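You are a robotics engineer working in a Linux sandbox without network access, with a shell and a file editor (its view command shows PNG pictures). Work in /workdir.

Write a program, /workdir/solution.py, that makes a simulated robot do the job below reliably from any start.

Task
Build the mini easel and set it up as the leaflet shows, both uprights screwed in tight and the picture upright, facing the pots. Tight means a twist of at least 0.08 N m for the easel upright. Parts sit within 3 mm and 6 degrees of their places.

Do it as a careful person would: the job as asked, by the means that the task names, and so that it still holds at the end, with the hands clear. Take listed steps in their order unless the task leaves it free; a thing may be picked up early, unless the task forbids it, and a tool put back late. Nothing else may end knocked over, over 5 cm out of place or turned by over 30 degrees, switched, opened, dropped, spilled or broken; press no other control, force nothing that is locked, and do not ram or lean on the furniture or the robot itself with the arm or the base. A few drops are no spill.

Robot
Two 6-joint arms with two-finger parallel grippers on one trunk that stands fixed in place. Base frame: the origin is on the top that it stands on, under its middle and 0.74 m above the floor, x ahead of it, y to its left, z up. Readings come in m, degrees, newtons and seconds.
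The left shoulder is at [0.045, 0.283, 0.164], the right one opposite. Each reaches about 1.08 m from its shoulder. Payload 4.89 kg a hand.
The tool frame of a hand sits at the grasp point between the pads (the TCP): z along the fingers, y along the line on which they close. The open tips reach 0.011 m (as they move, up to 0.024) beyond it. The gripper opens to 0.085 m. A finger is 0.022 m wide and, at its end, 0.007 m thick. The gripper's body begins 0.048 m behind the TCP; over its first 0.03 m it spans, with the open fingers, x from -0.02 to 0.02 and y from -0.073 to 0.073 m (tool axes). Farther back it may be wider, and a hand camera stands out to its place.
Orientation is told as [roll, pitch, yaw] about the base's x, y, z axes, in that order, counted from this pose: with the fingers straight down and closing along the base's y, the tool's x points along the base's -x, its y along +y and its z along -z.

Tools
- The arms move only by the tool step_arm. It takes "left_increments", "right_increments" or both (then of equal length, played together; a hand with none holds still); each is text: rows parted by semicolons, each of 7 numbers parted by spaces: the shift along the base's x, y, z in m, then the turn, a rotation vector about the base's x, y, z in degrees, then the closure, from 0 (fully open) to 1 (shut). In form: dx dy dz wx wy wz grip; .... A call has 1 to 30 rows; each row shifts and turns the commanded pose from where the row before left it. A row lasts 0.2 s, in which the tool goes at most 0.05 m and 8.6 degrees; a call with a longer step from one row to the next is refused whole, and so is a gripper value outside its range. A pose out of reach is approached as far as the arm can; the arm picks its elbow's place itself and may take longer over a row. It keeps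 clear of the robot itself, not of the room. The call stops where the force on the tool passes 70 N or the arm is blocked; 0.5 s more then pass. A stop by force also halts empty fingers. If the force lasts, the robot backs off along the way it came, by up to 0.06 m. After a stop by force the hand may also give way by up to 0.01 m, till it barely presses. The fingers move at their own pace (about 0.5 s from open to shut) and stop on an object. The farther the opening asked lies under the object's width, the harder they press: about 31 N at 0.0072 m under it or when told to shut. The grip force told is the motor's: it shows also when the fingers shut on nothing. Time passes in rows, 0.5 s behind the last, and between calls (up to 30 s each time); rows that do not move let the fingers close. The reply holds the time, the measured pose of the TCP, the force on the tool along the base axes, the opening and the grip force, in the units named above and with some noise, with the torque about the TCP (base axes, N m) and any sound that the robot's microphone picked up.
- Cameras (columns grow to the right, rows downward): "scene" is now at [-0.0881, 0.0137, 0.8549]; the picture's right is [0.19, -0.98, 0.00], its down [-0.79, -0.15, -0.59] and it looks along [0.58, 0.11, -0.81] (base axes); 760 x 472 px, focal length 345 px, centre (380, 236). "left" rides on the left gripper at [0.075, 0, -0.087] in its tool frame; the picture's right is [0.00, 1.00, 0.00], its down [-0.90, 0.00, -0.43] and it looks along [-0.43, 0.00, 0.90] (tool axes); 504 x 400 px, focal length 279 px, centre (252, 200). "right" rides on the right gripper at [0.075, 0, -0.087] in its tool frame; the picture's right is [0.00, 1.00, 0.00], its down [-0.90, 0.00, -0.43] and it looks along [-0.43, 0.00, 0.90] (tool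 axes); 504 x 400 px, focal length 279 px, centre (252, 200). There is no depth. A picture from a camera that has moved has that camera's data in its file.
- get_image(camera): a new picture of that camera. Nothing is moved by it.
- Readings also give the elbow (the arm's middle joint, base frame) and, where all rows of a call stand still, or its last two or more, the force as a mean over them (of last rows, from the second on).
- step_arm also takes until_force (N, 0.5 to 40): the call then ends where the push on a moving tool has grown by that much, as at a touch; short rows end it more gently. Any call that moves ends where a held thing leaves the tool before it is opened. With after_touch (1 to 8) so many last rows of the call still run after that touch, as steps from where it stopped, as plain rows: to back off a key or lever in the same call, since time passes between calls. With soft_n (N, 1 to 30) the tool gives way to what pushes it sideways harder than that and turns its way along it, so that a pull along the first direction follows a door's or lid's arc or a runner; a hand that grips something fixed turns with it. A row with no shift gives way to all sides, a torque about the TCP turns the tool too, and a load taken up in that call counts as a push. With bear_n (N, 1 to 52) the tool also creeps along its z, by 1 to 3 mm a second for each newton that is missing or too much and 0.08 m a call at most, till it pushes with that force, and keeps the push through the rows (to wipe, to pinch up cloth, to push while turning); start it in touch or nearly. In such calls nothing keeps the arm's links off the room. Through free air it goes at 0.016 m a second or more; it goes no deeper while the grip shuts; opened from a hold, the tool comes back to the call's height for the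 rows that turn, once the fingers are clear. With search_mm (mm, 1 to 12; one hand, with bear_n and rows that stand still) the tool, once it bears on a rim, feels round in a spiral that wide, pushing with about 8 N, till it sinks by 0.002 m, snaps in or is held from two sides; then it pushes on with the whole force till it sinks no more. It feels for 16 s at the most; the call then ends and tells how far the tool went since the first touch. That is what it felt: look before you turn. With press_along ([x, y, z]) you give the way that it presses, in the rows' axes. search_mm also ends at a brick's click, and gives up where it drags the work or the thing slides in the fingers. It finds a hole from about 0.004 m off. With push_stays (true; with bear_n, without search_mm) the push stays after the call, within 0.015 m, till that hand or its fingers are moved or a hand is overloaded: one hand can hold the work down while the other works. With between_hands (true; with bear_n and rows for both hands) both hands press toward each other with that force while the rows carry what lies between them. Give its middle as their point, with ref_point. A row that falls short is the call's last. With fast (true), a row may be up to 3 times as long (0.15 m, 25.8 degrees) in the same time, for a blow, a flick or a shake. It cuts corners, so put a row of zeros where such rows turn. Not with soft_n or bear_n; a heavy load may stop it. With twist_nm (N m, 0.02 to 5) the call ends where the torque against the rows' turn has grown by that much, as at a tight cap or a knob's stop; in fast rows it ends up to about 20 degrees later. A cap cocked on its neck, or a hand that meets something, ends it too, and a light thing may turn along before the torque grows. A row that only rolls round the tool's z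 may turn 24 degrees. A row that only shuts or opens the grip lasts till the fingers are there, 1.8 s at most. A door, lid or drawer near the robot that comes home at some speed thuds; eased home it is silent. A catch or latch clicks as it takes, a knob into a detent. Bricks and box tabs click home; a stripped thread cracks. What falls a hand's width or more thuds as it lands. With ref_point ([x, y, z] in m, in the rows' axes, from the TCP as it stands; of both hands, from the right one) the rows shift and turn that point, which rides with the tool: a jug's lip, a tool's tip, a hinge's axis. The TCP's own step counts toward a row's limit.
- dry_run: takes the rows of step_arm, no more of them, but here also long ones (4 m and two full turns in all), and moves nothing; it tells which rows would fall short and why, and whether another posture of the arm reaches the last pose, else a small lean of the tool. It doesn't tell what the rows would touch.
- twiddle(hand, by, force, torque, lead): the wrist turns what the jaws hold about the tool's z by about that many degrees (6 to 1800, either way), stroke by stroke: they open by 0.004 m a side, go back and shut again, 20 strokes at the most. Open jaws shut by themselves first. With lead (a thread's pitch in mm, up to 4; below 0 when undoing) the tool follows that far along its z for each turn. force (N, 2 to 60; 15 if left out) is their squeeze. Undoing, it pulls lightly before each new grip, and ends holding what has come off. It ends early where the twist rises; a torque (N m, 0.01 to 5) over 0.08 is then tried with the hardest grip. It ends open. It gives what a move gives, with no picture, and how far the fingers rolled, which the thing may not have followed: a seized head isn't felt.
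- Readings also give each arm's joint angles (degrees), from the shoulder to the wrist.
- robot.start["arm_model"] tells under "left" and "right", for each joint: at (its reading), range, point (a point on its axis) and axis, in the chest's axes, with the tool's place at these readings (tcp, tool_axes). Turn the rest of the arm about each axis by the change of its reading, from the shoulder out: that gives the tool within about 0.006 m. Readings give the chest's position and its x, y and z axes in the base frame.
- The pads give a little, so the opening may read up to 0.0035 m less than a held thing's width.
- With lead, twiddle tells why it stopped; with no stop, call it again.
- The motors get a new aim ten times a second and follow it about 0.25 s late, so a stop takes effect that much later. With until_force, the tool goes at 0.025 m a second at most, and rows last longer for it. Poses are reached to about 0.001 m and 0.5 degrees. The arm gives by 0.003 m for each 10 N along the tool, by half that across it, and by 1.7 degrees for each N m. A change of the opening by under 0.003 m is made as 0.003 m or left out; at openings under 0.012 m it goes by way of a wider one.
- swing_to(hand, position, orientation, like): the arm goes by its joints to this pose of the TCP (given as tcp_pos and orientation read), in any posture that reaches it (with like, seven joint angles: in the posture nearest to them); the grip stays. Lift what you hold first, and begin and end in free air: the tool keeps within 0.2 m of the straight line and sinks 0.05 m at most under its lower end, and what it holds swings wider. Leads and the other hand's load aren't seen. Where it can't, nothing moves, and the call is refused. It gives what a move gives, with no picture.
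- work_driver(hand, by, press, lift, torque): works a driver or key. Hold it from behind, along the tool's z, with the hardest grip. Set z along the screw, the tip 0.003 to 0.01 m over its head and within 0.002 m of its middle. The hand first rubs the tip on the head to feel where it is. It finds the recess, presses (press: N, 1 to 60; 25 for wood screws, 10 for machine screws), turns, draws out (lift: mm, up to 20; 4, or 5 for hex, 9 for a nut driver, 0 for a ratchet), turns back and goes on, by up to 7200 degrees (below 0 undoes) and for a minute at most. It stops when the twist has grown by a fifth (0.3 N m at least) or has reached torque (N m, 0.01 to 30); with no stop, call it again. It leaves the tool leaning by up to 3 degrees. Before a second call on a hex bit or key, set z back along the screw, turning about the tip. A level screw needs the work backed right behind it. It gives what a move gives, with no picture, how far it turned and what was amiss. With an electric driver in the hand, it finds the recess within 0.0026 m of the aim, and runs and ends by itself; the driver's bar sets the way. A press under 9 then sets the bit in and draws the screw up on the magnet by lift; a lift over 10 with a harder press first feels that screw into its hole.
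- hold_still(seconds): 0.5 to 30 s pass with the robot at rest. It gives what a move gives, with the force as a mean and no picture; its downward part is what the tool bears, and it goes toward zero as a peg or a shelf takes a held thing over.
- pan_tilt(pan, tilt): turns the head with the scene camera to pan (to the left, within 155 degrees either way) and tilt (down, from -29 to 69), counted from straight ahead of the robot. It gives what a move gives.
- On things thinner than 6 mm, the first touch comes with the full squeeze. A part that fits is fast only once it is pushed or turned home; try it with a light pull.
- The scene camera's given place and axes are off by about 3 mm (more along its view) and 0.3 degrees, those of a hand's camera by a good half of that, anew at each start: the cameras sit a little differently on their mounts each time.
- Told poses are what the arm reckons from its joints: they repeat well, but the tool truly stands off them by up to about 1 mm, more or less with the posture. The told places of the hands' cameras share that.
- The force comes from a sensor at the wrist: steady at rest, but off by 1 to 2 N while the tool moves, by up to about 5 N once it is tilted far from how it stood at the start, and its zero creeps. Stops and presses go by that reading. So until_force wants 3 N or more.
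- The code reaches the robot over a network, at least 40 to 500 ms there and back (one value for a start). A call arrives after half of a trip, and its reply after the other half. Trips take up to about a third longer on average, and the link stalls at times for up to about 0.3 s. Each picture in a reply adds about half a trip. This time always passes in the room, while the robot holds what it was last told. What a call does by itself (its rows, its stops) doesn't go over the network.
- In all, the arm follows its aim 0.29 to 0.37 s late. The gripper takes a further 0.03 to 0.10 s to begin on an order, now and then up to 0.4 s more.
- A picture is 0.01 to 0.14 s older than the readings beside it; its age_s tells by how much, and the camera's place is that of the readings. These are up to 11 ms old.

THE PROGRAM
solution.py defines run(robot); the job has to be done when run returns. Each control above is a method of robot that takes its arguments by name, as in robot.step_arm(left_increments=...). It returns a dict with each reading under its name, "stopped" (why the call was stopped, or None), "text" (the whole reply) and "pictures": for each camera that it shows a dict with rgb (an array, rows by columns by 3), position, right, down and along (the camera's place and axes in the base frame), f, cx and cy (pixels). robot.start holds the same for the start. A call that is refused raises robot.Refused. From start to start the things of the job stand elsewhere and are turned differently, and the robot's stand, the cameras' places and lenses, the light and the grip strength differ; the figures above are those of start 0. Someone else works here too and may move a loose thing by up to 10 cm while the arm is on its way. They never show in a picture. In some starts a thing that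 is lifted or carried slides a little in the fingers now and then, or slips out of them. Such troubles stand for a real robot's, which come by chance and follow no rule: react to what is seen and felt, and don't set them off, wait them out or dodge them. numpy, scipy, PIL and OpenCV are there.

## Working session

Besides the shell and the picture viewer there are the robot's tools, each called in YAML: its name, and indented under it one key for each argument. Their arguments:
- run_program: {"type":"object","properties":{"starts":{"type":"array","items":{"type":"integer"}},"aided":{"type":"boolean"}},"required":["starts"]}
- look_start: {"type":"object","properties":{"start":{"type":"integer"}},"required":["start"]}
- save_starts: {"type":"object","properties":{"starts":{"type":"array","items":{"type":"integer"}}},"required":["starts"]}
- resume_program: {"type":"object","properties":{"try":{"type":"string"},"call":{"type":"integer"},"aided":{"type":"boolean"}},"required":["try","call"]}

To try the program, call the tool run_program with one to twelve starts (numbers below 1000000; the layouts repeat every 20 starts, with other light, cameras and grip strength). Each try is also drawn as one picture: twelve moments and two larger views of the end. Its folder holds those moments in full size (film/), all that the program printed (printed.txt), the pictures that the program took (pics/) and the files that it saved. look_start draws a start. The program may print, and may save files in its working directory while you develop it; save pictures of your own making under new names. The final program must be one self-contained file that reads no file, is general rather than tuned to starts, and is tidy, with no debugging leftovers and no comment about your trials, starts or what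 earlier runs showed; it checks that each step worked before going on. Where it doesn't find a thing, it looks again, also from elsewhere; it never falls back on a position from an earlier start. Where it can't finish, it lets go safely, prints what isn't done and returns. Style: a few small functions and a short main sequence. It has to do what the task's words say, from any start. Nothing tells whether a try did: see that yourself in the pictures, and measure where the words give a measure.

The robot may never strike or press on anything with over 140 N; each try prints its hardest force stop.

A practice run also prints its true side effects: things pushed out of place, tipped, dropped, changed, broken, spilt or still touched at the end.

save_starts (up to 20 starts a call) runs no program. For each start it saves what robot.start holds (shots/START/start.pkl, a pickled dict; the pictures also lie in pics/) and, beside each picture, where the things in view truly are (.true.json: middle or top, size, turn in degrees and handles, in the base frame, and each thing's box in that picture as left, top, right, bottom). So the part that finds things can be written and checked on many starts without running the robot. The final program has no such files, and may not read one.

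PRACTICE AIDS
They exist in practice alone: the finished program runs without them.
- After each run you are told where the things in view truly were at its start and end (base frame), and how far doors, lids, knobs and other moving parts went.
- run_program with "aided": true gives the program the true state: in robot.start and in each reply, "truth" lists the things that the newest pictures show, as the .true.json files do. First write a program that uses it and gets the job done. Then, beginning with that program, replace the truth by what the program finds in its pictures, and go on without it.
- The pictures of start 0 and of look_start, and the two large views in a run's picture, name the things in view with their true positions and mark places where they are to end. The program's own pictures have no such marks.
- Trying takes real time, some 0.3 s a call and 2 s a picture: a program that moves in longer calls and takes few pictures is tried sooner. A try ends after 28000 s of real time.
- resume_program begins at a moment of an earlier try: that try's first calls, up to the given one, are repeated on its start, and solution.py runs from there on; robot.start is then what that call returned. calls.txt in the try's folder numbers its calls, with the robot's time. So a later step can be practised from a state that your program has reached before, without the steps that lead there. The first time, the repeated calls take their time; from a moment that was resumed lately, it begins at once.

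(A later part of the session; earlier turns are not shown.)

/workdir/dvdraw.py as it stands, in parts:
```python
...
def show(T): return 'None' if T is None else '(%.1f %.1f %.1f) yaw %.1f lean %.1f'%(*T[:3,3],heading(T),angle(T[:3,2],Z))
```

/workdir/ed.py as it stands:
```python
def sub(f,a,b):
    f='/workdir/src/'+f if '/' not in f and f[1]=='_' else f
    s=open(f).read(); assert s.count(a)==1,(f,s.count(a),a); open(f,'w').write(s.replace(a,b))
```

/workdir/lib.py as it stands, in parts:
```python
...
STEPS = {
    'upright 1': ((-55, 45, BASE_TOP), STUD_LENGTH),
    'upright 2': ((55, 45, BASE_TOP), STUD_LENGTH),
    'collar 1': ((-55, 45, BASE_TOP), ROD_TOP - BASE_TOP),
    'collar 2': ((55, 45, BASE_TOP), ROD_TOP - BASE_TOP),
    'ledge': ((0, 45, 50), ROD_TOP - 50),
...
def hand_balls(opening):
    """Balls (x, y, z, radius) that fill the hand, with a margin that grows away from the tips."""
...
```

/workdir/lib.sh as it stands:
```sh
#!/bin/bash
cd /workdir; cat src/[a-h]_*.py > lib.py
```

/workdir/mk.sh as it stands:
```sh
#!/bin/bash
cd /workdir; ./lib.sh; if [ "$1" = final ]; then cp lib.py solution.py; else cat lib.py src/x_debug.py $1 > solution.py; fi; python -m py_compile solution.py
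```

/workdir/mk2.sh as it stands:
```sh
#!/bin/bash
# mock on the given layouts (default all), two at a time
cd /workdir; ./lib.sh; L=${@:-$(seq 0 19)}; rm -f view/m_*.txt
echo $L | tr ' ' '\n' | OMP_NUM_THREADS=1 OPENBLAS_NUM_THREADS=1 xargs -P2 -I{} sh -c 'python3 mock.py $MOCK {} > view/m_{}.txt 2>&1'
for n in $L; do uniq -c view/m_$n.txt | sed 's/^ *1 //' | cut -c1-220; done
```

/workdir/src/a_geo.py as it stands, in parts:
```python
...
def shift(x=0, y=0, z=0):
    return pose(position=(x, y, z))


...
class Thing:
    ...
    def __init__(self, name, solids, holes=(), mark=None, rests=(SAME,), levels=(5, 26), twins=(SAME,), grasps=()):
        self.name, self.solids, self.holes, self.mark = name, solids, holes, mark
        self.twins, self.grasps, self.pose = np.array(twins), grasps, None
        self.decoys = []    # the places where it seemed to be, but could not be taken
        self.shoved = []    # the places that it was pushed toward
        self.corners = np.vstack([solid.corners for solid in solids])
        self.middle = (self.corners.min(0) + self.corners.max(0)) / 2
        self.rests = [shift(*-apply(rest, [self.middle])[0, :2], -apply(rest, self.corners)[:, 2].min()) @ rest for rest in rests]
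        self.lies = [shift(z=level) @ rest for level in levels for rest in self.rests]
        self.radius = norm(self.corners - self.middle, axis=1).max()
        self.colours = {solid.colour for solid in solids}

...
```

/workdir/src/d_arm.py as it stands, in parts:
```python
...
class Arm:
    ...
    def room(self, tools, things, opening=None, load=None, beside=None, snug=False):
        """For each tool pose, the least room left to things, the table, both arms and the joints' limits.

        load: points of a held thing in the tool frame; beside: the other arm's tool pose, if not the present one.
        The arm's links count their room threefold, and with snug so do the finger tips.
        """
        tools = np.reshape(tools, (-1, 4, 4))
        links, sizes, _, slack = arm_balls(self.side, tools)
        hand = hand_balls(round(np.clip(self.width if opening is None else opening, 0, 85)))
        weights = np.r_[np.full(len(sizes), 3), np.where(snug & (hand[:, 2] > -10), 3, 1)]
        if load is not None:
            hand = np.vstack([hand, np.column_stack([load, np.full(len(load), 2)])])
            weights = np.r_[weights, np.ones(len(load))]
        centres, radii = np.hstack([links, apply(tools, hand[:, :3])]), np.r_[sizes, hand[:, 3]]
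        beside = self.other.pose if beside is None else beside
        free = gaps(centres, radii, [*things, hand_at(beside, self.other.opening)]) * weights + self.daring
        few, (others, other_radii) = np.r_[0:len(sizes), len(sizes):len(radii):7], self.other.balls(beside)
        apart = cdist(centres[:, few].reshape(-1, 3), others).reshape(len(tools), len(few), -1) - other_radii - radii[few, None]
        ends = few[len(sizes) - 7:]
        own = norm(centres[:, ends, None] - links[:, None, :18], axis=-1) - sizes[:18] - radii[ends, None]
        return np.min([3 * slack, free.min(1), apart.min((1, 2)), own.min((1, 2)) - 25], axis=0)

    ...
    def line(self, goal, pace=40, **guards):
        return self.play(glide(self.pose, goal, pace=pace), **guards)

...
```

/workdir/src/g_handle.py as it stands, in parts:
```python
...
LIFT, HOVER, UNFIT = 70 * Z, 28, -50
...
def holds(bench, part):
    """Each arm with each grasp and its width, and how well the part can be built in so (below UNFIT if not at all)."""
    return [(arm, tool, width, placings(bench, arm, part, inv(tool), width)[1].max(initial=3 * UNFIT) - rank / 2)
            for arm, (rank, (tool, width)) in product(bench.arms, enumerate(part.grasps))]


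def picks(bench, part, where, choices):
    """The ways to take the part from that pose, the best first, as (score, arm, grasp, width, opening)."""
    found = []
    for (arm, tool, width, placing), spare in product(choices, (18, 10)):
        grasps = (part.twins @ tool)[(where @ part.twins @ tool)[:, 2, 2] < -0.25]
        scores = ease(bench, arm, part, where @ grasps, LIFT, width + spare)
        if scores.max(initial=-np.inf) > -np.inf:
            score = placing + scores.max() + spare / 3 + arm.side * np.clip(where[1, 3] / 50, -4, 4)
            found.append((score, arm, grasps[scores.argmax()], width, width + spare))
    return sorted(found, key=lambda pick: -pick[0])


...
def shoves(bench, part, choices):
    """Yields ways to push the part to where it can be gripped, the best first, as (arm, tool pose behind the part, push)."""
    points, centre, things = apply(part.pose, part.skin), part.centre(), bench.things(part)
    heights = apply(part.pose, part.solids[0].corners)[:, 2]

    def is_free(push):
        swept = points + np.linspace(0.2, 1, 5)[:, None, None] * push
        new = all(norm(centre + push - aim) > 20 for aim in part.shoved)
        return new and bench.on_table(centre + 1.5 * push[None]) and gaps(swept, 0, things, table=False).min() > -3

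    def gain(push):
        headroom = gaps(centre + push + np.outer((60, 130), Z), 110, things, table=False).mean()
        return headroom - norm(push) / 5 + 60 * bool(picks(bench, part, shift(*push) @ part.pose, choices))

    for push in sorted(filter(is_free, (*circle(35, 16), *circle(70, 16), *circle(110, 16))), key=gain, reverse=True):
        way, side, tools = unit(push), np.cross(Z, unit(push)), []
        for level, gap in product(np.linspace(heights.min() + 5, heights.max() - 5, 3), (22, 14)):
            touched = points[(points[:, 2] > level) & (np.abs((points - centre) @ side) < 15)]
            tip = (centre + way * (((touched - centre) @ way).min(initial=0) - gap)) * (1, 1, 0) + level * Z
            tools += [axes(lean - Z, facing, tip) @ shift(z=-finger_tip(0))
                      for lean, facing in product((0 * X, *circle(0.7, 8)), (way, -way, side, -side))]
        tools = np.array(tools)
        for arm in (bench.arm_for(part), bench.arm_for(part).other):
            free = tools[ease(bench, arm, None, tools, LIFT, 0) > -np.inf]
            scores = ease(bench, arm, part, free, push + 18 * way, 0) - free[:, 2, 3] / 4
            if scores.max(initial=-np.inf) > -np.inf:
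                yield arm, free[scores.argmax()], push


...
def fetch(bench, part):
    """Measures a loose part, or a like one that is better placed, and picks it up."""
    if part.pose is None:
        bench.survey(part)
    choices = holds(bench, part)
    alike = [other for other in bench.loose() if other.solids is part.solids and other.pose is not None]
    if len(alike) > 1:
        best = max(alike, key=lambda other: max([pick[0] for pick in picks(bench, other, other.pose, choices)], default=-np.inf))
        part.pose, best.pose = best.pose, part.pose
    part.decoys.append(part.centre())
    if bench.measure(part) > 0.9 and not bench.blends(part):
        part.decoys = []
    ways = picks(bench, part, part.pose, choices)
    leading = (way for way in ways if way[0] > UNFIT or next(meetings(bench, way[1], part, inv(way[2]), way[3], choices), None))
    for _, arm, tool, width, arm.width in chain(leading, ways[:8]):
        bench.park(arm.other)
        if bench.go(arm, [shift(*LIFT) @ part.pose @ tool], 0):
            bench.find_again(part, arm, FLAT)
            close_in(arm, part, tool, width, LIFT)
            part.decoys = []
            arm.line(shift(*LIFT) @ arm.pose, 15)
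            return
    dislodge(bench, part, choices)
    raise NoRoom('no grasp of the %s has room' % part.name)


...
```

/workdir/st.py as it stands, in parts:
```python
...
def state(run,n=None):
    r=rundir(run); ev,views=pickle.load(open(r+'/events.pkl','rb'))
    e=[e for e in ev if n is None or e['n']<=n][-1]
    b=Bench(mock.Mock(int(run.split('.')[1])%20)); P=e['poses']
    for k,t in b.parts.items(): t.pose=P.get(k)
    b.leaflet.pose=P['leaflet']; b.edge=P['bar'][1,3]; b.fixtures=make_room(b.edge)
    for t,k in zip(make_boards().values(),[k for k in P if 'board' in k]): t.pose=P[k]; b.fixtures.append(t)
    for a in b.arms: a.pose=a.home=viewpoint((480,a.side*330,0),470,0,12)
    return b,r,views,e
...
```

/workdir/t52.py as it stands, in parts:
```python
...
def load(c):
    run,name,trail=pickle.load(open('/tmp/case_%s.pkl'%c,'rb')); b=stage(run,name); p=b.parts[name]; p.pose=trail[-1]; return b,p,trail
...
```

```bash
cd /workdir; cat > t66.py <<'E'
from st import *
import time
for a in sys.argv[1:]:
    run,n,name=a.split(':'); b,r,views,e=state(run,int(n)); p=b.parts[name]; b.seated=[b.parts[k] for k in list(STEPS)[:list(STEPS).index(name)]]
    ev=pickle.load(open(r+'/events.pkl','rb'))[0]; es=[e for e in ev if e['n']<=int(n) and e['who']=='refined' and e['name']==name]; p.pose=max([e for e in es if e['n']==es[-1]['n']],key=lambda e:e['r'][1])['after']
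    choices=holds(b,p); t=time.time(); print(a,show(p.pose),[(round(w[0]),w[1].name[0],round(w[4]-w[3])) for w in picks(b,p,p.pose,choices)[:4]])
    for arm,tool,push in islice(shoves(b,p,choices),3): print('   ',arm.name,tool[:3,3].round(),tool[:3,2].round(2),push.round(),'%.0fs'%(time.time()-t))
E
python3 t66.py 031.309:542:clamp 031.315:493:crest > view/before.txt 2>&1 &
sleep 3
python3 - <<'E'
from ed import sub
sub('d_arm.py', '''        hand = hand_balls(round(np.clip(self.width if opening is None else opening, 0, 85)))
''', '''        if opening is None:
            opening = self.opening if self.held else self.width
        hand = hand_balls(round(np.clip(opening, 0, 85)))
''')
sub('g_handle.py', '''    for (arm, tool, width, placing), spare in product(choices, (18, 10)):
''', '''    for (arm, tool, width, placing), (spare, leeway) in product(choices, ((18, 6), (10, 0))):
''')
sub('g_handle.py', "LIFT, width + spare)\n        if scores", "LIFT, width + spare + leeway)\n        if scores")
sub('a_geo.py', '''        self.shoved = []    # the places that it was pushed toward
''', '''        self.shoved = []    # the places that it was pushed toward
        self.misses = 0     # how often in a row it could not be picked up
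''')
sub('g_handle.py', '''    """Measures a loose part, or a like one that is better placed, and picks it up."""''', '''    """Measures a loose part, or a like one that is better placed, and picks it up; after two misses, pushes it elsewhere."""''')
sub('g_handle.py', '''    ways = picks(bench, part, part.pose, choices)
    leading''', '''    part.misses += 1
    ways = picks(bench, part, part.pose, choices) if part.misses % 3 else []
    leading''')
sub('g_handle.py', '''            part.decoys = []
            arm.line(shift(*LIFT) @ arm.pose, 15)
''', '''            part.decoys, part.misses = [], 0
            arm.line(shift(*LIFT) @ arm.pose, 15)
''')
sub('g_handle.py', '''        for level, gap in product(np.linspace(heights.min() + 5, heights.max() - 5, 3), (22, 14)):
            touched = points[(points[:, 2] > level) & (np.abs((points - centre) @ side) < 15)]
            tip = (centre + way * (((touched - centre) @ way).min(initial=0) - gap)) * (1, 1, 0) + level * Z
''', '''        rear = ((points - centre) @ way)[np.abs((points - centre) @ side) < 15].min()
        for level, gap in product(np.linspace(heights.min() + 5, heights.max() - 5, 3), (22, 14)):
            touched = points[(points[:, 2] > level) & (np.abs((points - centre) @ side) < 15)]
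            tip = (centre + way * (min(((touched - centre) @ way).min(initial=0), rear + 20) - gap)) * (1, 1, 0) + level * Z
''')
E
wait; cat view/before.txt; ./lib.sh; python3 t66.py 034.341:254:clamp & python3 t66.py 031.309:542:clamp 031.315:493:crest > view/after.txt; wait; cat view/after.txt
```

```text
031.309:542:clamp (345.8 -24.2 11.9) yaw -95.1 lean 180.0 []
    right [357.  70.  31.] [ 0.  0. -1.] [ -0. -35.   0.] 7s
    left [357.  62.  31.] [ 0.  0. -1.] [ -0. -35.   0.] 7s
    right [357.  70.  31.] [ 0.  0. -1.] [ -0. -70.   0.] 8s
031.315:493:crest (431.7 63.9 26.6) yaw -85.6 lean 0.0 []
    left [422. 149.  73.] [ 0.41  0.41 -0.82] [ -0. -70.   0.] 29s
    right [422. 141.  73.] [ 0.41  0.41 -0.82] [ -0. -70.   0.] 30s
    left [422. 149.  73.] [ 0.41  0.41 -0.82] [  -0. -110.    0.] 30s
034.341:254:clamp (400.5 55.2 6.5) yaw -89.8 lean 7.4 [(15, 'l', 10), (15, 'l', 18), (15, 'l', 10)]
    left [422. 147.  42.] [-0.   -0.57 -0.82] [-27. -65.   0.] 24s
    left [407. -20.  42.] [ 0.41  0.41 -0.82] [-13.  32.   0.] 27s
    left [422. 147.  42.] [-0.   -0.57 -0.82] [ -42. -102.    0.] 30s
031.309:542:clamp (345.8 -24.2 11.9) yaw -95.1 lean 180.0 []
    right [357.  70.  31.] [ 0.  0. -1.] [ -0. -35.   0.] 8s
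    left [357.  62.  31.] [ 0.  0. -1.] [ -0. -35.   0.] 8s
    right [357.  70.  31.] [ 0.  0. -1.] [ -0. -70.   0.] 9s
031.315:493:crest (431.7 63.9 26.6) yaw -85.6 lean 0.0 []
    left [422. 149.  73.] [ 0.41  0.41 -0.82] [ -0. -70.   0.] 37s
    right [422. 141.  73.] [ 0.41  0.41 -0.82] [ -0. -70.   0.] 37s
    left [422. 149.  73.] [ 0.41  0.41 -0.82] [  -0. -110.    0.] 38s
```

```bash
cd /workdir/src && cat mk2.sh && cat mk.sh && (time ./mk2.sh 2>&1 | grep -v "^==" | sort | uniq -c)
```

```text
cat: mk2.sh: No such file or directory
```

```bash
cd /workdir; ls; ls src; cat mk2.sh mk.sh lib.sh 2>/dev/null
```

```text
__pycache__
all_truth.txt
b51.sh
base0.py
base1.py
chk.py
diag.py
dv.py
dv2.py
dvdraw.py
ed.py
kin.py
lay.py
lg.sh
lib.py
lib.sh
lk.py
log.txt
m.sh
mk.sh
mk2.sh
mock.py
mock0.py
mont.py
old
ov.py
pics
pp.py
runs
shape.py
shots
slides.py
solution.py
src
st.py
start0
supp.py
t1.py
t10.py
t11.py
t2.py
t20.py
t21.py
t22.py
t23.py
t3.py
t30.py
t31.py
t32.py
t33.py
t4.py
t40.py
t41.py
t42.py
t43.py
t44.py
t45.py
t46.py
t47.py
t48.py
t49.py
t5.py
t50.py
t51.py
t52.py
t53.py
t54.py
t55.py
t56.py
t57.py
t58.py
t59.py
t6.py
t60.py
t61.py
t62.py
t63.py
t64.py
t65.py
t66.py
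t7.py
t8.py
t9.py
tm.py
view
a_geo.py
b_parts.py
c_robot.py
d_arm.py
e_see.py
f_bench.py
g_handle.py
h_main.py
x_debug.py
y_drop.py
y_probe.py
y_room.py
#!/bin/bash
# mock on the given layouts (default all), two at a time
cd /workdir; ./lib.sh; L=${@:-$(seq 0 19)}; rm -f view/m_*.txt
echo $L | tr ' ' '\n' | OMP_NUM_THREADS=1 OPENBLAS_NUM_THREADS=1 xargs -P2 -I{} sh -c 'python3 mock.py $MOCK {} > view/m_{}.txt 2>&1'
for n in $L; do uniq -c view/m_$n.txt | sed 's/^ *1 //' | cut -c1-220; done
#!/bin/bash
cd /workdir; ./lib.sh; if [ "$1" = final ]; then cp lib.py solution.py; else cat lib.py src/x_debug.py $1 > solution.py; fi; python -m py_compile solution.py
#!/bin/bash
cd /workdir; cat src/[a-h]_*.py > lib.py
```

```bash
cd /workdir; ./mk.sh final; (time ./mk2.sh 2>&1 | grep -v "^==" | sort | uniq -c)
```

```text
     20 The easel is built.
      1 install: the left arm has no free way
real	5m17.367s
user	9m41.761s
sys	0m13.882s
```

```bash
cd /workdir; diff old/solution_run033.py solution.py
```

```text
172a173
>         self.misses = 0     # how often in a row it could not be picked up
483c484,486
<         hand = hand_balls(round(np.clip(self.width if opening is None else opening, 0, 85)))
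---
>         if opening is None:
>             opening = self.opening if self.held else self.width
>         hand = hand_balls(round(np.clip(opening, 0, 85)))
1165c1168
<     for (arm, tool, width, placing), spare in product(choices, (18, 10)):
---
>     for (arm, tool, width, placing), (spare, leeway) in product(choices, ((18, 6), (10, 0))):
1167c1170
<         scores = ease(bench, arm, part, where @ grasps, LIFT, width + spare)
---
>         scores = ease(bench, arm, part, where @ grasps, LIFT, width + spare + leeway)
1222a1226
>         rear = ((points - centre) @ way)[np.abs((points - centre) @ side) < 15].min()
1225c1229
<             tip = (centre + way * (((touched - centre) @ way).min(initial=0) - gap)) * (1, 1, 0) + level * Z
---
>             tip = (centre + way * (min(((touched - centre) @ way).min(initial=0), rear + 20) - gap)) * (1, 1, 0) + level * Z
1251c1255
<     """Measures a loose part, or a like one that is better placed, and picks it up."""
---
>     """Measures a loose part, or a like one that is better placed, and picks it up; after two misses, pushes it elsewhere."""
1262c1266,1267
<     ways = picks(bench, part, part.pose, choices)
---
>     part.misses += 1
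>     ways = picks(bench, part, part.pose, choices) if part.misses % 3 else []
1269c1274
<             part.decoys = []
---
>             part.decoys, part.misses = [], 0
```

run_program:
  starts: [361,362,344,345,346,347,348,349,350,351,352,353]

```text
start 361: the program ran to its end; ended at 1169 s after 355 calls; force stops 0; side effects: none; picture: runs/035_start361/film.png
truly, at the start (base frame, m): easel base middle [0.507, -0.022, 0.013], turned 88.0 degrees; spacer collar middle [0.58, -0.237, 0.021], turned 103.0 degrees; spacer collar middle [0.494, -0.23, 0.021], turned -144.0 degrees; canvas ledge middle [0.484, -0.332, 0.035], turned -177.0 degrees; posy study canvas middle [0.407, 0.24, 0.074], turned 90.0 degrees; canvas clamp middle [0.389, 0.055, 0.009], turned -90.0 degrees; arched crest rail middle [0.55, 0.237, 0.037], turned 180.0 degrees; rinsing beaker middle [0.495, 0.32, 0.037], turned 90.0 degrees; paint tub middle [0.483, 0.405, 0.023], turned -168.0 degrees; easel upright middle [0.491, -0.446, 0.025], turned 93.0 degrees; easel upright middle [0.488, -0.398, 0.025], turned 93.0 degrees; upright rest board middle [0.485, -0.345, 0.013], turned 93.0 degrees; canvas rest board middle [0.515, 0.24, 0.013], turned 90.0 degrees; mini easel leaflet middle [0.201, -0.096, 0.133], turned 97.0 degrees
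truly, at the end (base frame, m): easel base middle [0.502, -0.022, 0.013], turned 87.0 degrees; spacer collar middle [0.454, -0.074, 0.038], turned 50.0 degrees; spacer collar middle [0.461, 0.035, 0.038], turned 124.0 degrees; canvas ledge middle [0.466, -0.021, 0.066], turned 86.0 degrees; posy study canvas middle [0.474, -0.02, 0.137], turned 87.0 degrees; canvas clamp middle [0.468, -0.02, 0.204], turned 87.0 degrees; arched crest rail middle [0.457, -0.019, 0.252], turned 87.0 degrees; rinsing beaker middle [0.538, -0.099, 0.044], turned -97.0 degrees; paint tub middle [0.546, 0.05, 0.039], turned 34.0 degrees; easel upright middle [0.46, 0.035, 0.134], turned 110.0 degrees; easel upright middle [0.454, -0.074, 0.134], turned 126.0 degrees; upright rest board middle [0.485, -0.345, 0.013], turned 93.0 degrees; canvas rest board middle [0.515, 0.24, 0.013], turned 90.0 degrees
The easel is built.

start 362: the program ran to its end; ended at 1084 s after 357 calls; force stops 0; side effects: none; picture: runs/035_start362/film.png
truly, at the start (base frame, m): easel base middle [0.512, -0.012, 0.013], turned 100.0 degrees; spacer collar middle [0.444, -0.495, 0.012], turned 30.0 degrees; spacer collar middle [0.374, -0.109, 0.012], turned 96.0 degrees; canvas ledge middle [0.511, -0.277, 0.035], turned -179.0 degrees; posy study canvas middle [0.403, 0.279, 0.074], turned 96.0 degrees; canvas clamp middle [0.554, 0.207, 0.023], turned 6.0 degrees; arched crest rail middle [0.546, 0.29, 0.037], turned -174.0 degrees; rinsing beaker middle [0.483, 0.367, 0.037], turned 96.0 degrees; paint tub middle [0.659, 0.366, 0.029], turned -132.0 degrees; easel upright middle [0.513, -0.391, 0.025], turned 91.0 degrees; easel upright middle [0.512, -0.343, 0.025],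 turned 91.0 degrees; canvas rest board middle [0.511, 0.289, 0.013], turned 96.0 degrees; upright rest board middle [0.511, -0.29, 0.013], turned 91.0 degrees; mini easel leaflet middle [0.191, -0.06, 0.133], turned 98.0 degrees
truly, at the end (base frame, m): easel base middle [0.507, -0.012, 0.013], turned 99.0 degrees; spacer collar middle [0.472, -0.074, 0.038], turned -12.0 degrees; spacer collar middle [0.454, 0.035, 0.038], turned -148.0 degrees; canvas ledge middle [0.471, -0.019, 0.066], turned 99.0 degrees; posy study canvas middle [0.481, -0.016, 0.137], turned 100.0 degrees; canvas clamp middle [0.475, -0.018, 0.204], turned 100.0 degrees; arched crest rail middle [0.463, -0.02, 0.252], turned 99.0 degrees; rinsing beaker middle [0.558, -0.079, 0.044], turned -89.0 degrees; paint tub middle [0.535, 0.068, 0.039], turned 102.0 degrees; easel upright middle [0.472, -0.074, 0.134], turned 107.0 degrees; easel upright middle [0.454, 0.035, 0.134], turned 112.0 degrees; upright rest board middle [0.511, -0.289, 0.013], turned 91.0 degrees; canvas rest board middle [0.511, 0.289, 0.013], turned 96.0 degrees
The easel is built.

start 344: the program ran to its end; ended at 1147 s after 357 calls; force stops 0; side effects: none; picture: runs/035_start344/film.png
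truly, at the start (base frame, m): easel base middle [0.444, 0.006, 0.013], turned 90.0 degrees; spacer collar middle [0.652, -0.009, 0.012], turned -45.0 degrees; spacer collar middle [0.621, -0.108, 0.012], turned 179.0 degrees; canvas ledge middle [0.515, -0.277, 0.035], turned 180.0 degrees; posy study canvas middle [0.444, 0.294, 0.074], turned 92.0 degrees; canvas clamp middle [0.695, 0.41, 0.011], turned 105.0 degrees; arched crest rail middle [0.587, 0.296, 0.037], turned -178.0 degrees; rinsing beaker middle [0.515, 0.368, 0.037], turned -118.0 degrees; paint tub middle [0.635, 0.128, 0.023], turned 67.0 degrees; easel upright middle [0.515, -0.392, 0.025], turned 90.0 degrees; easel upright middle [0.515, -0.344, 0.025], turned 90.0 degrees; canvas rest board middle [0.552, 0.298, 0.013], turned 92.0 degrees; upright rest board middle [0.515, -0.29, 0.013], turned 90.0 degrees; mini easel leaflet middle [0.213, -0.017, 0.133], turned 96.0 degrees
truly, at the end (base frame, m): easel base middle [0.438, 0.01, 0.013], turned 86.0 degrees; spacer collar middle [0.397, 0.068, 0.038], turned -122.0 degrees; spacer collar middle [0.39, -0.042, 0.038], turned -85.0 degrees; canvas ledge middle [0.402, 0.013, 0.066], turned 86.0 degrees; posy study canvas middle [0.41, 0.012, 0.137], turned 86.0 degrees; canvas clamp middle [0.404, 0.012, 0.204], turned 86.0 degrees; arched crest rail middle [0.392, 0.013, 0.252], turned 86.0 degrees; rinsing beaker middle [0.472, -0.067, 0.044], turned 67.0 degrees; paint tub middle [0.483, 0.081, 0.039], turned -57.0 degrees; easel upright middle [0.389, -0.041, 0.134], turned 106.0 degrees; easel upright middle [0.397, 0.069, 0.134], turned 129.0 degrees; canvas rest board middle [0.552, 0.298, 0.013], turned 92.0 degrees; upright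 rest board middle [0.515, -0.29, 0.013], turned 90.0 degrees
The easel is built.

start 345: the program ran to its end; ended at 1402 s after 515 calls; force stops 0; side effects: none; picture: runs/035_start345/film.png
truly, at the start (base frame, m): easel base middle [0.498, -0.08, 0.013], turned 91.0 degrees; spacer collar middle [0.626, -0.073, 0.012], turned -154.0 degrees; spacer collar middle [0.591, -0.269, 0.021], turned -72.0 degrees; canvas ledge middle [0.525, -0.384, 0.035], turned -171.0 degrees; posy study canvas middle [0.376, 0.209, 0.074], turned 82.0 degrees; canvas clamp middle [0.506, 0.104, 0.023], turned -8.0 degrees; arched crest rail middle [0.517, 0.187, 0.037], turned 172.0 degrees; rinsing beaker middle [0.518, 0.277, 0.037], turned 172.0 degrees; paint tub middle [0.648, 0.394, 0.023], turned -11.0 degrees; easel upright middle [0.543, -0.497, 0.025], turned 99.0 degrees; easel upright middle [0.535, -0.449, 0.025], turned 99.0 degrees; canvas rest board middle [0.483, 0.195, 0.013], turned 82.0 degrees; upright rest board middle [0.527, -0.397, 0.013], turned 99.0 degrees; mini easel leaflet middle [0.208, -0.068, 0.133], turned 92.0 degrees
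truly, at the end (base frame, m): easel base middle [0.493, -0.082, 0.013], turned 92.0 degrees; spacer collar middle [0.447, -0.028, 0.038], turned 159.0 degrees; spacer collar middle [0.45, -0.139, 0.038], turned -67.0 degrees; canvas ledge middle [0.457, -0.084, 0.066], turned 91.0 degrees; posy study canvas middle [0.468, -0.082, 0.137], turned 92.0 degrees; canvas clamp middle [0.46, -0.083, 0.204], turned 92.0 degrees; arched crest rail middle [0.449, -0.084, 0.252], turned 92.0 degrees; rinsing beaker middle [0.536, -0.156, 0.044], turned -7.0 degrees; paint tub middle [0.53, -0.006, 0.039], turned -158.0 degrees; easel upright middle [0.45, -0.138, 0.134], turned 106.0 degrees; easel upright middle [0.447, -0.028, 0.134], turned 125.0 degrees; upright rest board middle [0.527, -0.396, 0.013], turned 99.0 degrees; canvas rest board middle [0.483, 0.195, 0.013], turned 82.0 degrees
install: the collar 1 does not go home
install: the collar 2 slipped out of the fingers
The easel is built.

start 346: the program ran to its end; ended at 1122 s after 367 calls; force stops 0; side effects: none; picture: runs/035_start346/film.png
truly, at the start (base frame, m): easel base middle [0.444, -0.048, 0.013], turned 92.0 degrees; spacer collar middle [0.409, -0.498, 0.012], turned -92.0 degrees; spacer collar middle [0.579, -0.011, 0.012], turned 6.0 degrees; canvas ledge middle [0.465, -0.327, 0.035], turned 180.0 degrees; posy study canvas middle [0.379, 0.256, 0.074], turned 88.0 degrees; canvas clamp middle [0.525, 0.131, 0.02], turned -176.0 degrees; arched crest rail middle [0.521, 0.248, 0.037], turned 178.0 degrees; rinsing beaker middle [0.435, 0.328, 0.037], turned -1.0 degrees; paint tub middle [0.235, 0.318, 0.023], turned -4.0 degrees; easel upright middle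 [0.465, -0.442, 0.025], turned 90.0 degrees; easel upright middle [0.465, -0.394, 0.025], turned 90.0 degrees; canvas rest board middle [0.487, 0.252, 0.013], turned 88.0 degrees; upright rest board middle [0.465, -0.34, 0.013], turned 90.0 degrees
truly, at the end (base frame, m): easel base middle [0.44, -0.049, 0.013], turned 91.0 degrees; spacer collar middle [0.396, -0.105, 0.038], turned -128.0 degrees; spacer collar middle [0.394, 0.005, 0.038], turned 126.0 degrees; canvas ledge middle [0.404, -0.051, 0.066], turned 90.0 degrees; posy study canvas middle [0.412, -0.05, 0.137], turned 91.0 degrees; canvas clamp middle [0.406, -0.049, 0.204], turned 91.0 degrees; arched crest rail middle [0.394, -0.05, 0.252], turned 91.0 degrees; rinsing beaker middle [0.482, -0.123, 0.044], turned 178.0 degrees; paint tub middle [0.48, 0.026, 0.039], turned -6.0 degrees; easel upright middle [0.396, -0.105, 0.134], turned 105.0 degrees; easel upright middle [0.394, 0.005, 0.134], turned 122.0 degrees; canvas rest board middle [0.487, 0.252, 0.013], turned 88.0 degrees; upright rest board middle [0.465, -0.34, 0.013], turned 90.0 degrees; mini easel leaflet middle [0.171, -0.075, 0.133], turned 93.0 degrees
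The easel is built.

start 347: the program ran to its end; ended at 1239 s after 392 calls; force stops 0; side effects: none; picture: runs/035_start347/film.png
truly, at the start (base frame, m): easel base middle [0.512, -0.018, 0.013], turned 95.0 degrees; spacer collar middle [0.371, -0.095, 0.012], turned 155.0 degrees; spacer collar middle [0.653, 0.009, 0.012], turned 105.0 degrees; canvas ledge middle [0.519, -0.283, 0.035], turned -174.0 degrees; posy study canvas middle [0.429, 0.301, 0.074], turned 88.0 degrees; canvas clamp middle [0.655, 0.442, 0.012], turned 31.0 degrees; arched crest rail middle [0.572, 0.293, 0.037], turned 178.0 degrees; rinsing beaker middle [0.519, 0.378, 0.037], turned 88.0 degrees; paint tub middle [0.671, 0.123, 0.023], turned -1.0 degrees; easel upright middle [0.53, -0.397, 0.025], turned 96.0 degrees; easel upright middle [0.526, -0.349, 0.025], turned 96.0 degrees; upright rest board middle [0.52, -0.296, 0.013], turned 96.0 degrees; canvas rest board middle [0.537, 0.297, 0.013], turned 88.0 degrees; mini easel leaflet middle [0.208, -0.032, 0.133], turned 93.0 degrees
truly, at the end (base frame, m): easel base middle [0.508, -0.017, 0.013], turned 95.0 degrees; spacer collar middle [0.467, -0.076, 0.038], turned -169.0 degrees; spacer collar middle [0.459, 0.033, 0.038], turned 88.0 degrees; canvas ledge middle [0.472, -0.021, 0.066], turned 94.0 degrees; posy study canvas middle [0.48, -0.02, 0.137], turned 95.0 degrees; canvas clamp middle [0.475, -0.02, 0.204], turned 95.0 degrees; arched crest rail middle [0.463, -0.022, 0.252], turned 95.0 degrees; rinsing beaker middle [0.554, -0.09, 0.044], turned -72.0 degrees; paint tub middle [0.541, 0.06, 0.039], turned -115.0 degrees; easel upright middle [0.467, -0.076, 0.134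], turned 93.0 degrees; easel upright middle [0.459, 0.034, 0.134], turned 120.0 degrees; upright rest board middle [0.52, -0.296, 0.013], turned 96.0 degrees; canvas rest board middle [0.537, 0.297, 0.013], turned 88.0 degrees
install: the ledge slipped out of the fingers
install: the clamp slipped out of the fingers
The easel is built.

start 348: the program ran to its end; ended at 1165 s after 381 calls; force stops 0; side effects: none; picture: runs/035_start348/film.png
truly, at the start (base frame, m): easel base middle [0.495, -0.1, 0.013], turned 90.0 degrees; spacer collar middle [0.464, -0.284, 0.021], turned 2.0 degrees; spacer collar middle [0.636, -0.087, 0.012], turned -36.0 degrees; canvas ledge middle [0.511, -0.383, 0.035], turned 173.0 degrees; posy study canvas middle [0.407, 0.19, 0.074], turned 90.0 degrees; canvas clamp middle [0.596, 0.093, 0.023], turned 21.0 degrees; arched crest rail middle [0.55, 0.187, 0.037], turned 180.0 degrees; rinsing beaker middle [0.525, 0.276, 0.037], turned -95.0 degrees; paint tub middle [0.49, 0.361, 0.023], turned 27.0 degrees; easel upright middle [0.499, -0.496, 0.025], turned 83.0 degrees; easel upright middle [0.504, -0.448, 0.025], turned 83.0 degrees; canvas rest board middle [0.515, 0.19, 0.013], turned 90.0 degrees; upright rest board middle [0.51, -0.395, 0.013], turned 83.0 degrees; mini easel leaflet middle [0.215, -0.106, 0.133], turned 93.0 degrees
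truly, at the end (base frame, m): easel base middle [0.497, -0.103, 0.013], turned 88.0 degrees; spacer collar middle [0.454, -0.047, 0.038], turned 43.0 degrees; spacer collar middle [0.45, -0.157, 0.038], turned 22.0 degrees; canvas ledge middle [0.461, -0.102, 0.066], turned 87.0 degrees; posy study canvas middle [0.471, -0.103, 0.137], turned 87.0 degrees; canvas clamp middle [0.463, -0.102, 0.204], turned 87.0 degrees; arched crest rail middle [0.452, -0.102, 0.252], turned 88.0 degrees; rinsing beaker middle [0.533, -0.181, 0.044], turned 79.0 degrees; paint tub middle [0.54, -0.031, 0.039], turned -126.0 degrees; easel upright middle [0.449, -0.156, 0.134], turned 99.0 degrees; easel upright middle [0.454, -0.046, 0.134], turned 113.0 degrees; upright rest board middle [0.51, -0.395, 0.013], turned 83.0 degrees; canvas rest board middle [0.515, 0.19, 0.013], turned 90.0 degrees
install: the tub is not where it was
The easel is built.

start 349: the program ran to its end; ended at 1076 s after 347 calls; force stops 0; side effects: none; picture: runs/035_start349/film.png
truly, at the start (base frame, m): easel base middle [0.475, -0.022, 0.013], turned -88.0 degrees; spacer collar middle [0.589, -0.497, 0.012], turned 136.0 degrees; spacer collar middle [0.634, -0.101, 0.012], turned -50.0 degrees; canvas ledge middle [0.516, -0.282, 0.035], turned 177.0 degrees; posy study canvas middle [0.407, 0.29, 0.074], turned 90.0 degrees; canvas clamp middle [0.642, 0.208, 0.018], turned -1.0 degrees; arched crest rail middle [0.55, 0.287, 0.037], turned 180.0 degrees; rinsing beaker middle [0.462, 0.386, 0.037], turned -175.0 degrees; paint tub middle [0.602, 0.091, 0.023], turned 149.0 degrees; easel upright middle [0.51, -0.396, 0.025], turned 87.0 degrees; easel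 upright middle [0.513, -0.349, 0.025], turned 87.0 degrees; canvas rest board middle [0.515, 0.29, 0.013], turned 90.0 degrees; upright rest board middle [0.515, -0.295, 0.013], turned 87.0 degrees; mini easel leaflet middle [0.236, 0.003, 0.133], turned 85.0 degrees
truly, at the end (base frame, m): easel base middle [0.479, -0.019, 0.013], turned -88.0 degrees; canvas ledge middle [0.515, -0.018, 0.066], turned -88.0 degrees; posy study canvas middle [0.505, -0.018, 0.137], turned -88.0 degrees; canvas clamp middle [0.511, -0.018, 0.204], turned -88.0 degrees; arched crest rail middle [0.524, -0.018, 0.252], turned 92.0 degrees; rinsing beaker middle [0.436, 0.053, 0.044], turned 169.0 degrees; paint tub middle [0.441, -0.096, 0.039], turned -90.0 degrees; easel upright middle [0.525, -0.073, 0.134], turned 120.0 degrees; upright rest board middle [0.515, -0.295, 0.013], turned 87.0 degrees; canvas rest board middle [0.515, 0.29, 0.013], turned 90.0 degrees
The easel is built.

start 350: the program ran to its end; ended at 1194 s after 371 calls; force stops 0; side effects: none; picture: runs/035_start350/film.png
truly, at the start (base frame, m): easel base middle [0.554, -0.033, 0.013], turned 66.0 degrees; spacer collar middle [0.358, -0.215, 0.017], turned 179.0 degrees; spacer collar middle [0.576, -0.259, 0.021], turned -75.0 degrees; canvas ledge middle [0.515, -0.327, 0.035], turned 180.0 degrees; posy study canvas middle [0.386, 0.25, 0.074], turned 94.0 degrees; canvas clamp middle [0.59, 0.416, 0.011], turned -120.0 degrees; arched crest rail middle [0.529, 0.258, 0.037], turned -176.0 degrees; rinsing beaker middle [0.469, 0.319, 0.037], turned -60.0 degrees; paint tub middle [0.396, 0.388, 0.028], turned -80.0 degrees; easel upright middle [0.515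, -0.442, 0.025], turned 90.0 degrees; easel upright middle [0.515, -0.394, 0.025], turned 90.0 degrees; canvas rest board middle [0.494, 0.258, 0.013], turned 94.0 degrees; upright rest board middle [0.515, -0.34, 0.013], turned 90.0 degrees
truly, at the end (base frame, m): easel base middle [0.548, -0.03, 0.013], turned 68.0 degrees; spacer collar middle [0.486, -0.065, 0.038], turned 88.0 degrees; spacer collar middle [0.527, 0.038, 0.038], turned 94.0 degrees; canvas ledge middle [0.515, -0.017, 0.066], turned 68.0 degrees; posy study canvas middle [0.524, -0.021, 0.137], turned 68.0 degrees; canvas clamp middle [0.517, -0.017, 0.204], turned 68.0 degrees; arched crest rail middle [0.507, -0.013, 0.252], turned 68.0 degrees; rinsing beaker middle [0.559, -0.114, 0.044], turned 53.0 degrees; paint tub middle [0.614, 0.025, 0.039], turned 63.0 degrees; easel upright middle [0.486, -0.064, 0.134], turned 114.0 degrees; easel upright middle [0.527, 0.038, 0.134], turned 120.0 degrees; upright rest board middle [0.515, -0.34, 0.013], turned 90.0 degrees; canvas rest board middle [0.494, 0.258, 0.013], turned 94.0 degrees
The easel is built.

start 351: the program ran to its end; ended at 1195 s after 376 calls; force stops 0; side effects: none; picture: runs/035_start351/film.png
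truly, at the start (base frame, m): easel base middle [0.495, -0.06, 0.013], turned 93.0 degrees; spacer collar middle [0.463, -0.526, 0.012], turned -23.0 degrees; spacer collar middle [0.524, -0.22, 0.02], turned -88.0 degrees; canvas ledge middle [0.52, -0.331, 0.035], turned 177.0 degrees; posy study canvas middle [0.375, 0.236, 0.074], turned 89.0 degrees; canvas clamp middle [0.647, -0.024, 0.006], turned 58.0 degrees; arched crest rail middle [0.518, 0.231, 0.037], turned 179.0 degrees; rinsing beaker middle [0.464, 0.315, 0.037], turned 89.0 degrees; paint tub middle [0.364, 0.445, 0.023], turned 135.0 degrees; easel upright middle [0.515, -0.445, 0.025], turned 87.0 degrees; easel upright middle [0.517, -0.397, 0.025], turned 87.0 degrees; upright rest board middle [0.519, -0.344, 0.013], turned 87.0 degrees; canvas rest board middle [0.483, 0.234, 0.013], turned 89.0 degrees; mini easel leaflet middle [0.19, -0.002, 0.133], turned 88.0 degrees
truly, at the end (base frame, m): easel base middle [0.492, -0.059, 0.013], turned 92.0 degrees; spacer collar middle [0.448, -0.116, 0.038], turned -35.0 degrees; spacer collar middle [0.445, -0.007, 0.038], turned 56.0 degrees; canvas ledge middle [0.455, -0.061, 0.066], turned 92.0 degrees; posy study canvas middle [0.466, -0.06, 0.137], turned 92.0 degrees; canvas clamp middle [0.459, -0.061, 0.204], turned 92.0 degrees; arched crest rail middle [0.447, -0.061, 0.252], turned 93.0 degrees; rinsing beaker middle [0.534, -0.132, 0.044], turned -86.0 degrees; paint tub middle [0.528, 0.016, 0.039], turned 7.0 degrees; easel upright middle [0.449, -0.116, 0.134], turned 99.0 degrees; easel upright middle [0.444, -0.006, 0.134], turned 117.0 degrees; upright rest board middle [0.519, -0.344, 0.013], turned 87.0 degrees;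 canvas rest board middle [0.483, 0.234, 0.013], turned 89.0 degrees
install: the tub slipped out of the fingers
install: the tub cannot be built in as it is held
The easel is built.

start 352: the program ran to its end; ended at 1161 s after 357 calls; force stops 0; side effects: none; picture: runs/035_start352/film.png
truly, at the start (base frame, m): easel base middle [0.454, -0.053, 0.013], turned 91.0 degrees; spacer collar middle [0.636, -0.237, 0.021], turned -92.0 degrees; spacer collar middle [0.485, -0.504, 0.012], turned 156.0 degrees; canvas ledge middle [0.515, -0.327, 0.035], turned 180.0 degrees; posy study canvas middle [0.388, 0.248, 0.074], turned 90.0 degrees; canvas clamp middle [0.532, 0.163, 0.023], turned 0.0 degrees; arched crest rail middle [0.531, 0.247, 0.037], turned -180.0 degrees; rinsing beaker middle [0.5, 0.334, 0.037], turned -75.0 degrees; paint tub middle [0.634, 0.328, 0.032], turned 42.0 degrees; easel upright middle [0.515, -0.442, 0.025], turned 90.0 degrees; easel upright middle [0.515, -0.394, 0.025], turned 90.0 degrees; upright rest board middle [0.515, -0.34, 0.013], turned 90.0 degrees; canvas rest board middle [0.496, 0.249, 0.013], turned 90.0 degrees; mini easel leaflet middle [0.191, -0.064, 0.133], turned 84.0 degrees
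truly, at the end (base frame, m): easel base middle [0.451, -0.053, 0.013], turned 90.0 degrees; spacer collar middle [0.405, -0.108, 0.038], turned -151.0 degrees; spacer collar middle [0.406, 0.003, 0.038], turned -115.0 degrees; canvas ledge middle [0.415, -0.053, 0.066], turned 89.0 degrees; posy study canvas middle [0.423, -0.053, 0.137], turned 90.0 degrees; canvas clamp middle [0.418, -0.053, 0.204], turned 89.0 degrees; arched crest rail middle [0.405, -0.053, 0.252], turned 90.0 degrees; rinsing beaker middle [0.49, -0.128, 0.044], turned 134.0 degrees; paint tub middle [0.491, 0.021, 0.039], turned -94.0 degrees; easel upright middle [0.406, -0.107, 0.134], turned 106.0 degrees; easel upright middle [0.406, 0.003, 0.134], turned 103.0 degrees; canvas rest board middle [0.496, 0.249, 0.013], turned 90.0 degrees; upright rest board middle [0.515, -0.339, 0.013], turned 90.0 degrees; mini easel leaflet middle [0.191, -0.066, 0.133], turned 85.0 degrees
The easel is built.

start 353: the program ran to its end; ended at 1216 s after 389 calls; force stops 0; side effects: none; picture: runs/035_start353/film.png
truly, at the start (base frame, m): easel base middle [0.452, 0.034, 0.013], turned -99.0 degrees; spacer collar middle [0.621, 0.02, 0.012], turned 158.0 degrees; spacer collar middle [0.386, -0.207, 0.021], turned 76.0 degrees; canvas ledge middle [0.524, -0.283, 0.035], turned -169.0 degrees; posy study canvas middle [0.383, 0.313, 0.074], turned 94.0 degrees; canvas clamp middle [0.516, 0.505, 0.009], turned -77.0 degrees; arched crest rail middle [0.526, 0.32, 0.037], turned -176.0 degrees; rinsing beaker middle [0.447, 0.385, 0.037], turned -88.0 degrees; paint tub middle [0.592, 0.096, 0.023], turned -120.0 degrees; easel upright middle [0.546, -0.395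, 0.025], turned 101.0 degrees; easel upright middle [0.537, -0.348, 0.025], turned 101.0 degrees; canvas rest board middle [0.491, 0.321, 0.013], turned 94.0 degrees; upright rest board middle [0.526, -0.296, 0.013], turned 101.0 degrees; mini easel leaflet middle [0.209, -0.061, 0.133], turned 98.0 degrees
truly, at the end (base frame, m): easel base middle [0.453, 0.035, 0.013], turned -98.0 degrees; spacer collar middle [0.49, -0.025, 0.038], turned -165.0 degrees; canvas ledge middle [0.488, 0.03, 0.066], turned -98.0 degrees; posy study canvas middle [0.478, 0.032, 0.137], turned -98.0 degrees; canvas clamp middle [0.486, 0.031, 0.204], turned -98.0 degrees; arched crest rail middle [0.497, 0.029, 0.252], turned 82.0 degrees; rinsing beaker middle [0.424, 0.115, 0.044], turned 164.0 degrees; paint tub middle [0.403, -0.034, 0.039], turned 48.0 degrees; easel upright middle [0.505, 0.084, 0.134], turned 126.0 degrees; easel upright middle [0.49, -0.025, 0.134], turned 107.0 degrees; upright rest board middle [0.526, -0.295, 0.013], turned 101.0 degrees; canvas rest board middle [0.491, 0.321, 0.013], turned 94.0 degrees
install: the ledge slipped out of the fingers
install: the beaker slipped out of the fingers
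The easel is built.
```

```bash
cd /workdir; cp solution.py old/solution_run035.py; mkdir -p old/v035 && cp src/*.py old/v035/; cat chk.py; ls runs/035_start349 runs/035_start349/film | head -40
```

```text
"""end offsets from pasted truth: base x y yaw; then name x y z yaw"""
import numpy as np,sys
want={'ledge':(0,36,66),'canvas':(0,26.2,137),'clamp':(0,33.5,204),'crest':(0,45,252),'beaker':(-75,-40,44),'tub':(75,-40,39)}
for line in sys.stdin:
    if not line.strip(): continue
    n,b,*P=line.split(';'); bx,by,a=map(float,b.split()); c,s=np.cos(np.radians(a)),np.sin(np.radians(a)); out=[]
    for k,p in zip(want,P):
        x,y,z=map(float,p.split()); d=np.array([c*(x-bx)+s*(y-by),-s*(x-bx)+c*(y-by),z])-want[k]; out.append('%s %.1f'%(k,np.linalg.norm(d)))
    print(n,' '.join(out))
runs/035_start349:
calls.txt
film
film.png
pics
printed.txt
solution.py

runs/035_start349/film:
00_0s.png
01_20s.png
02_55s.png
03_88s.png
04_116s.png
05_207s.png
06_299s.png
07_424s.png
08_538s.png
09_695s.png
10_873s.png
11_1076s.png
```

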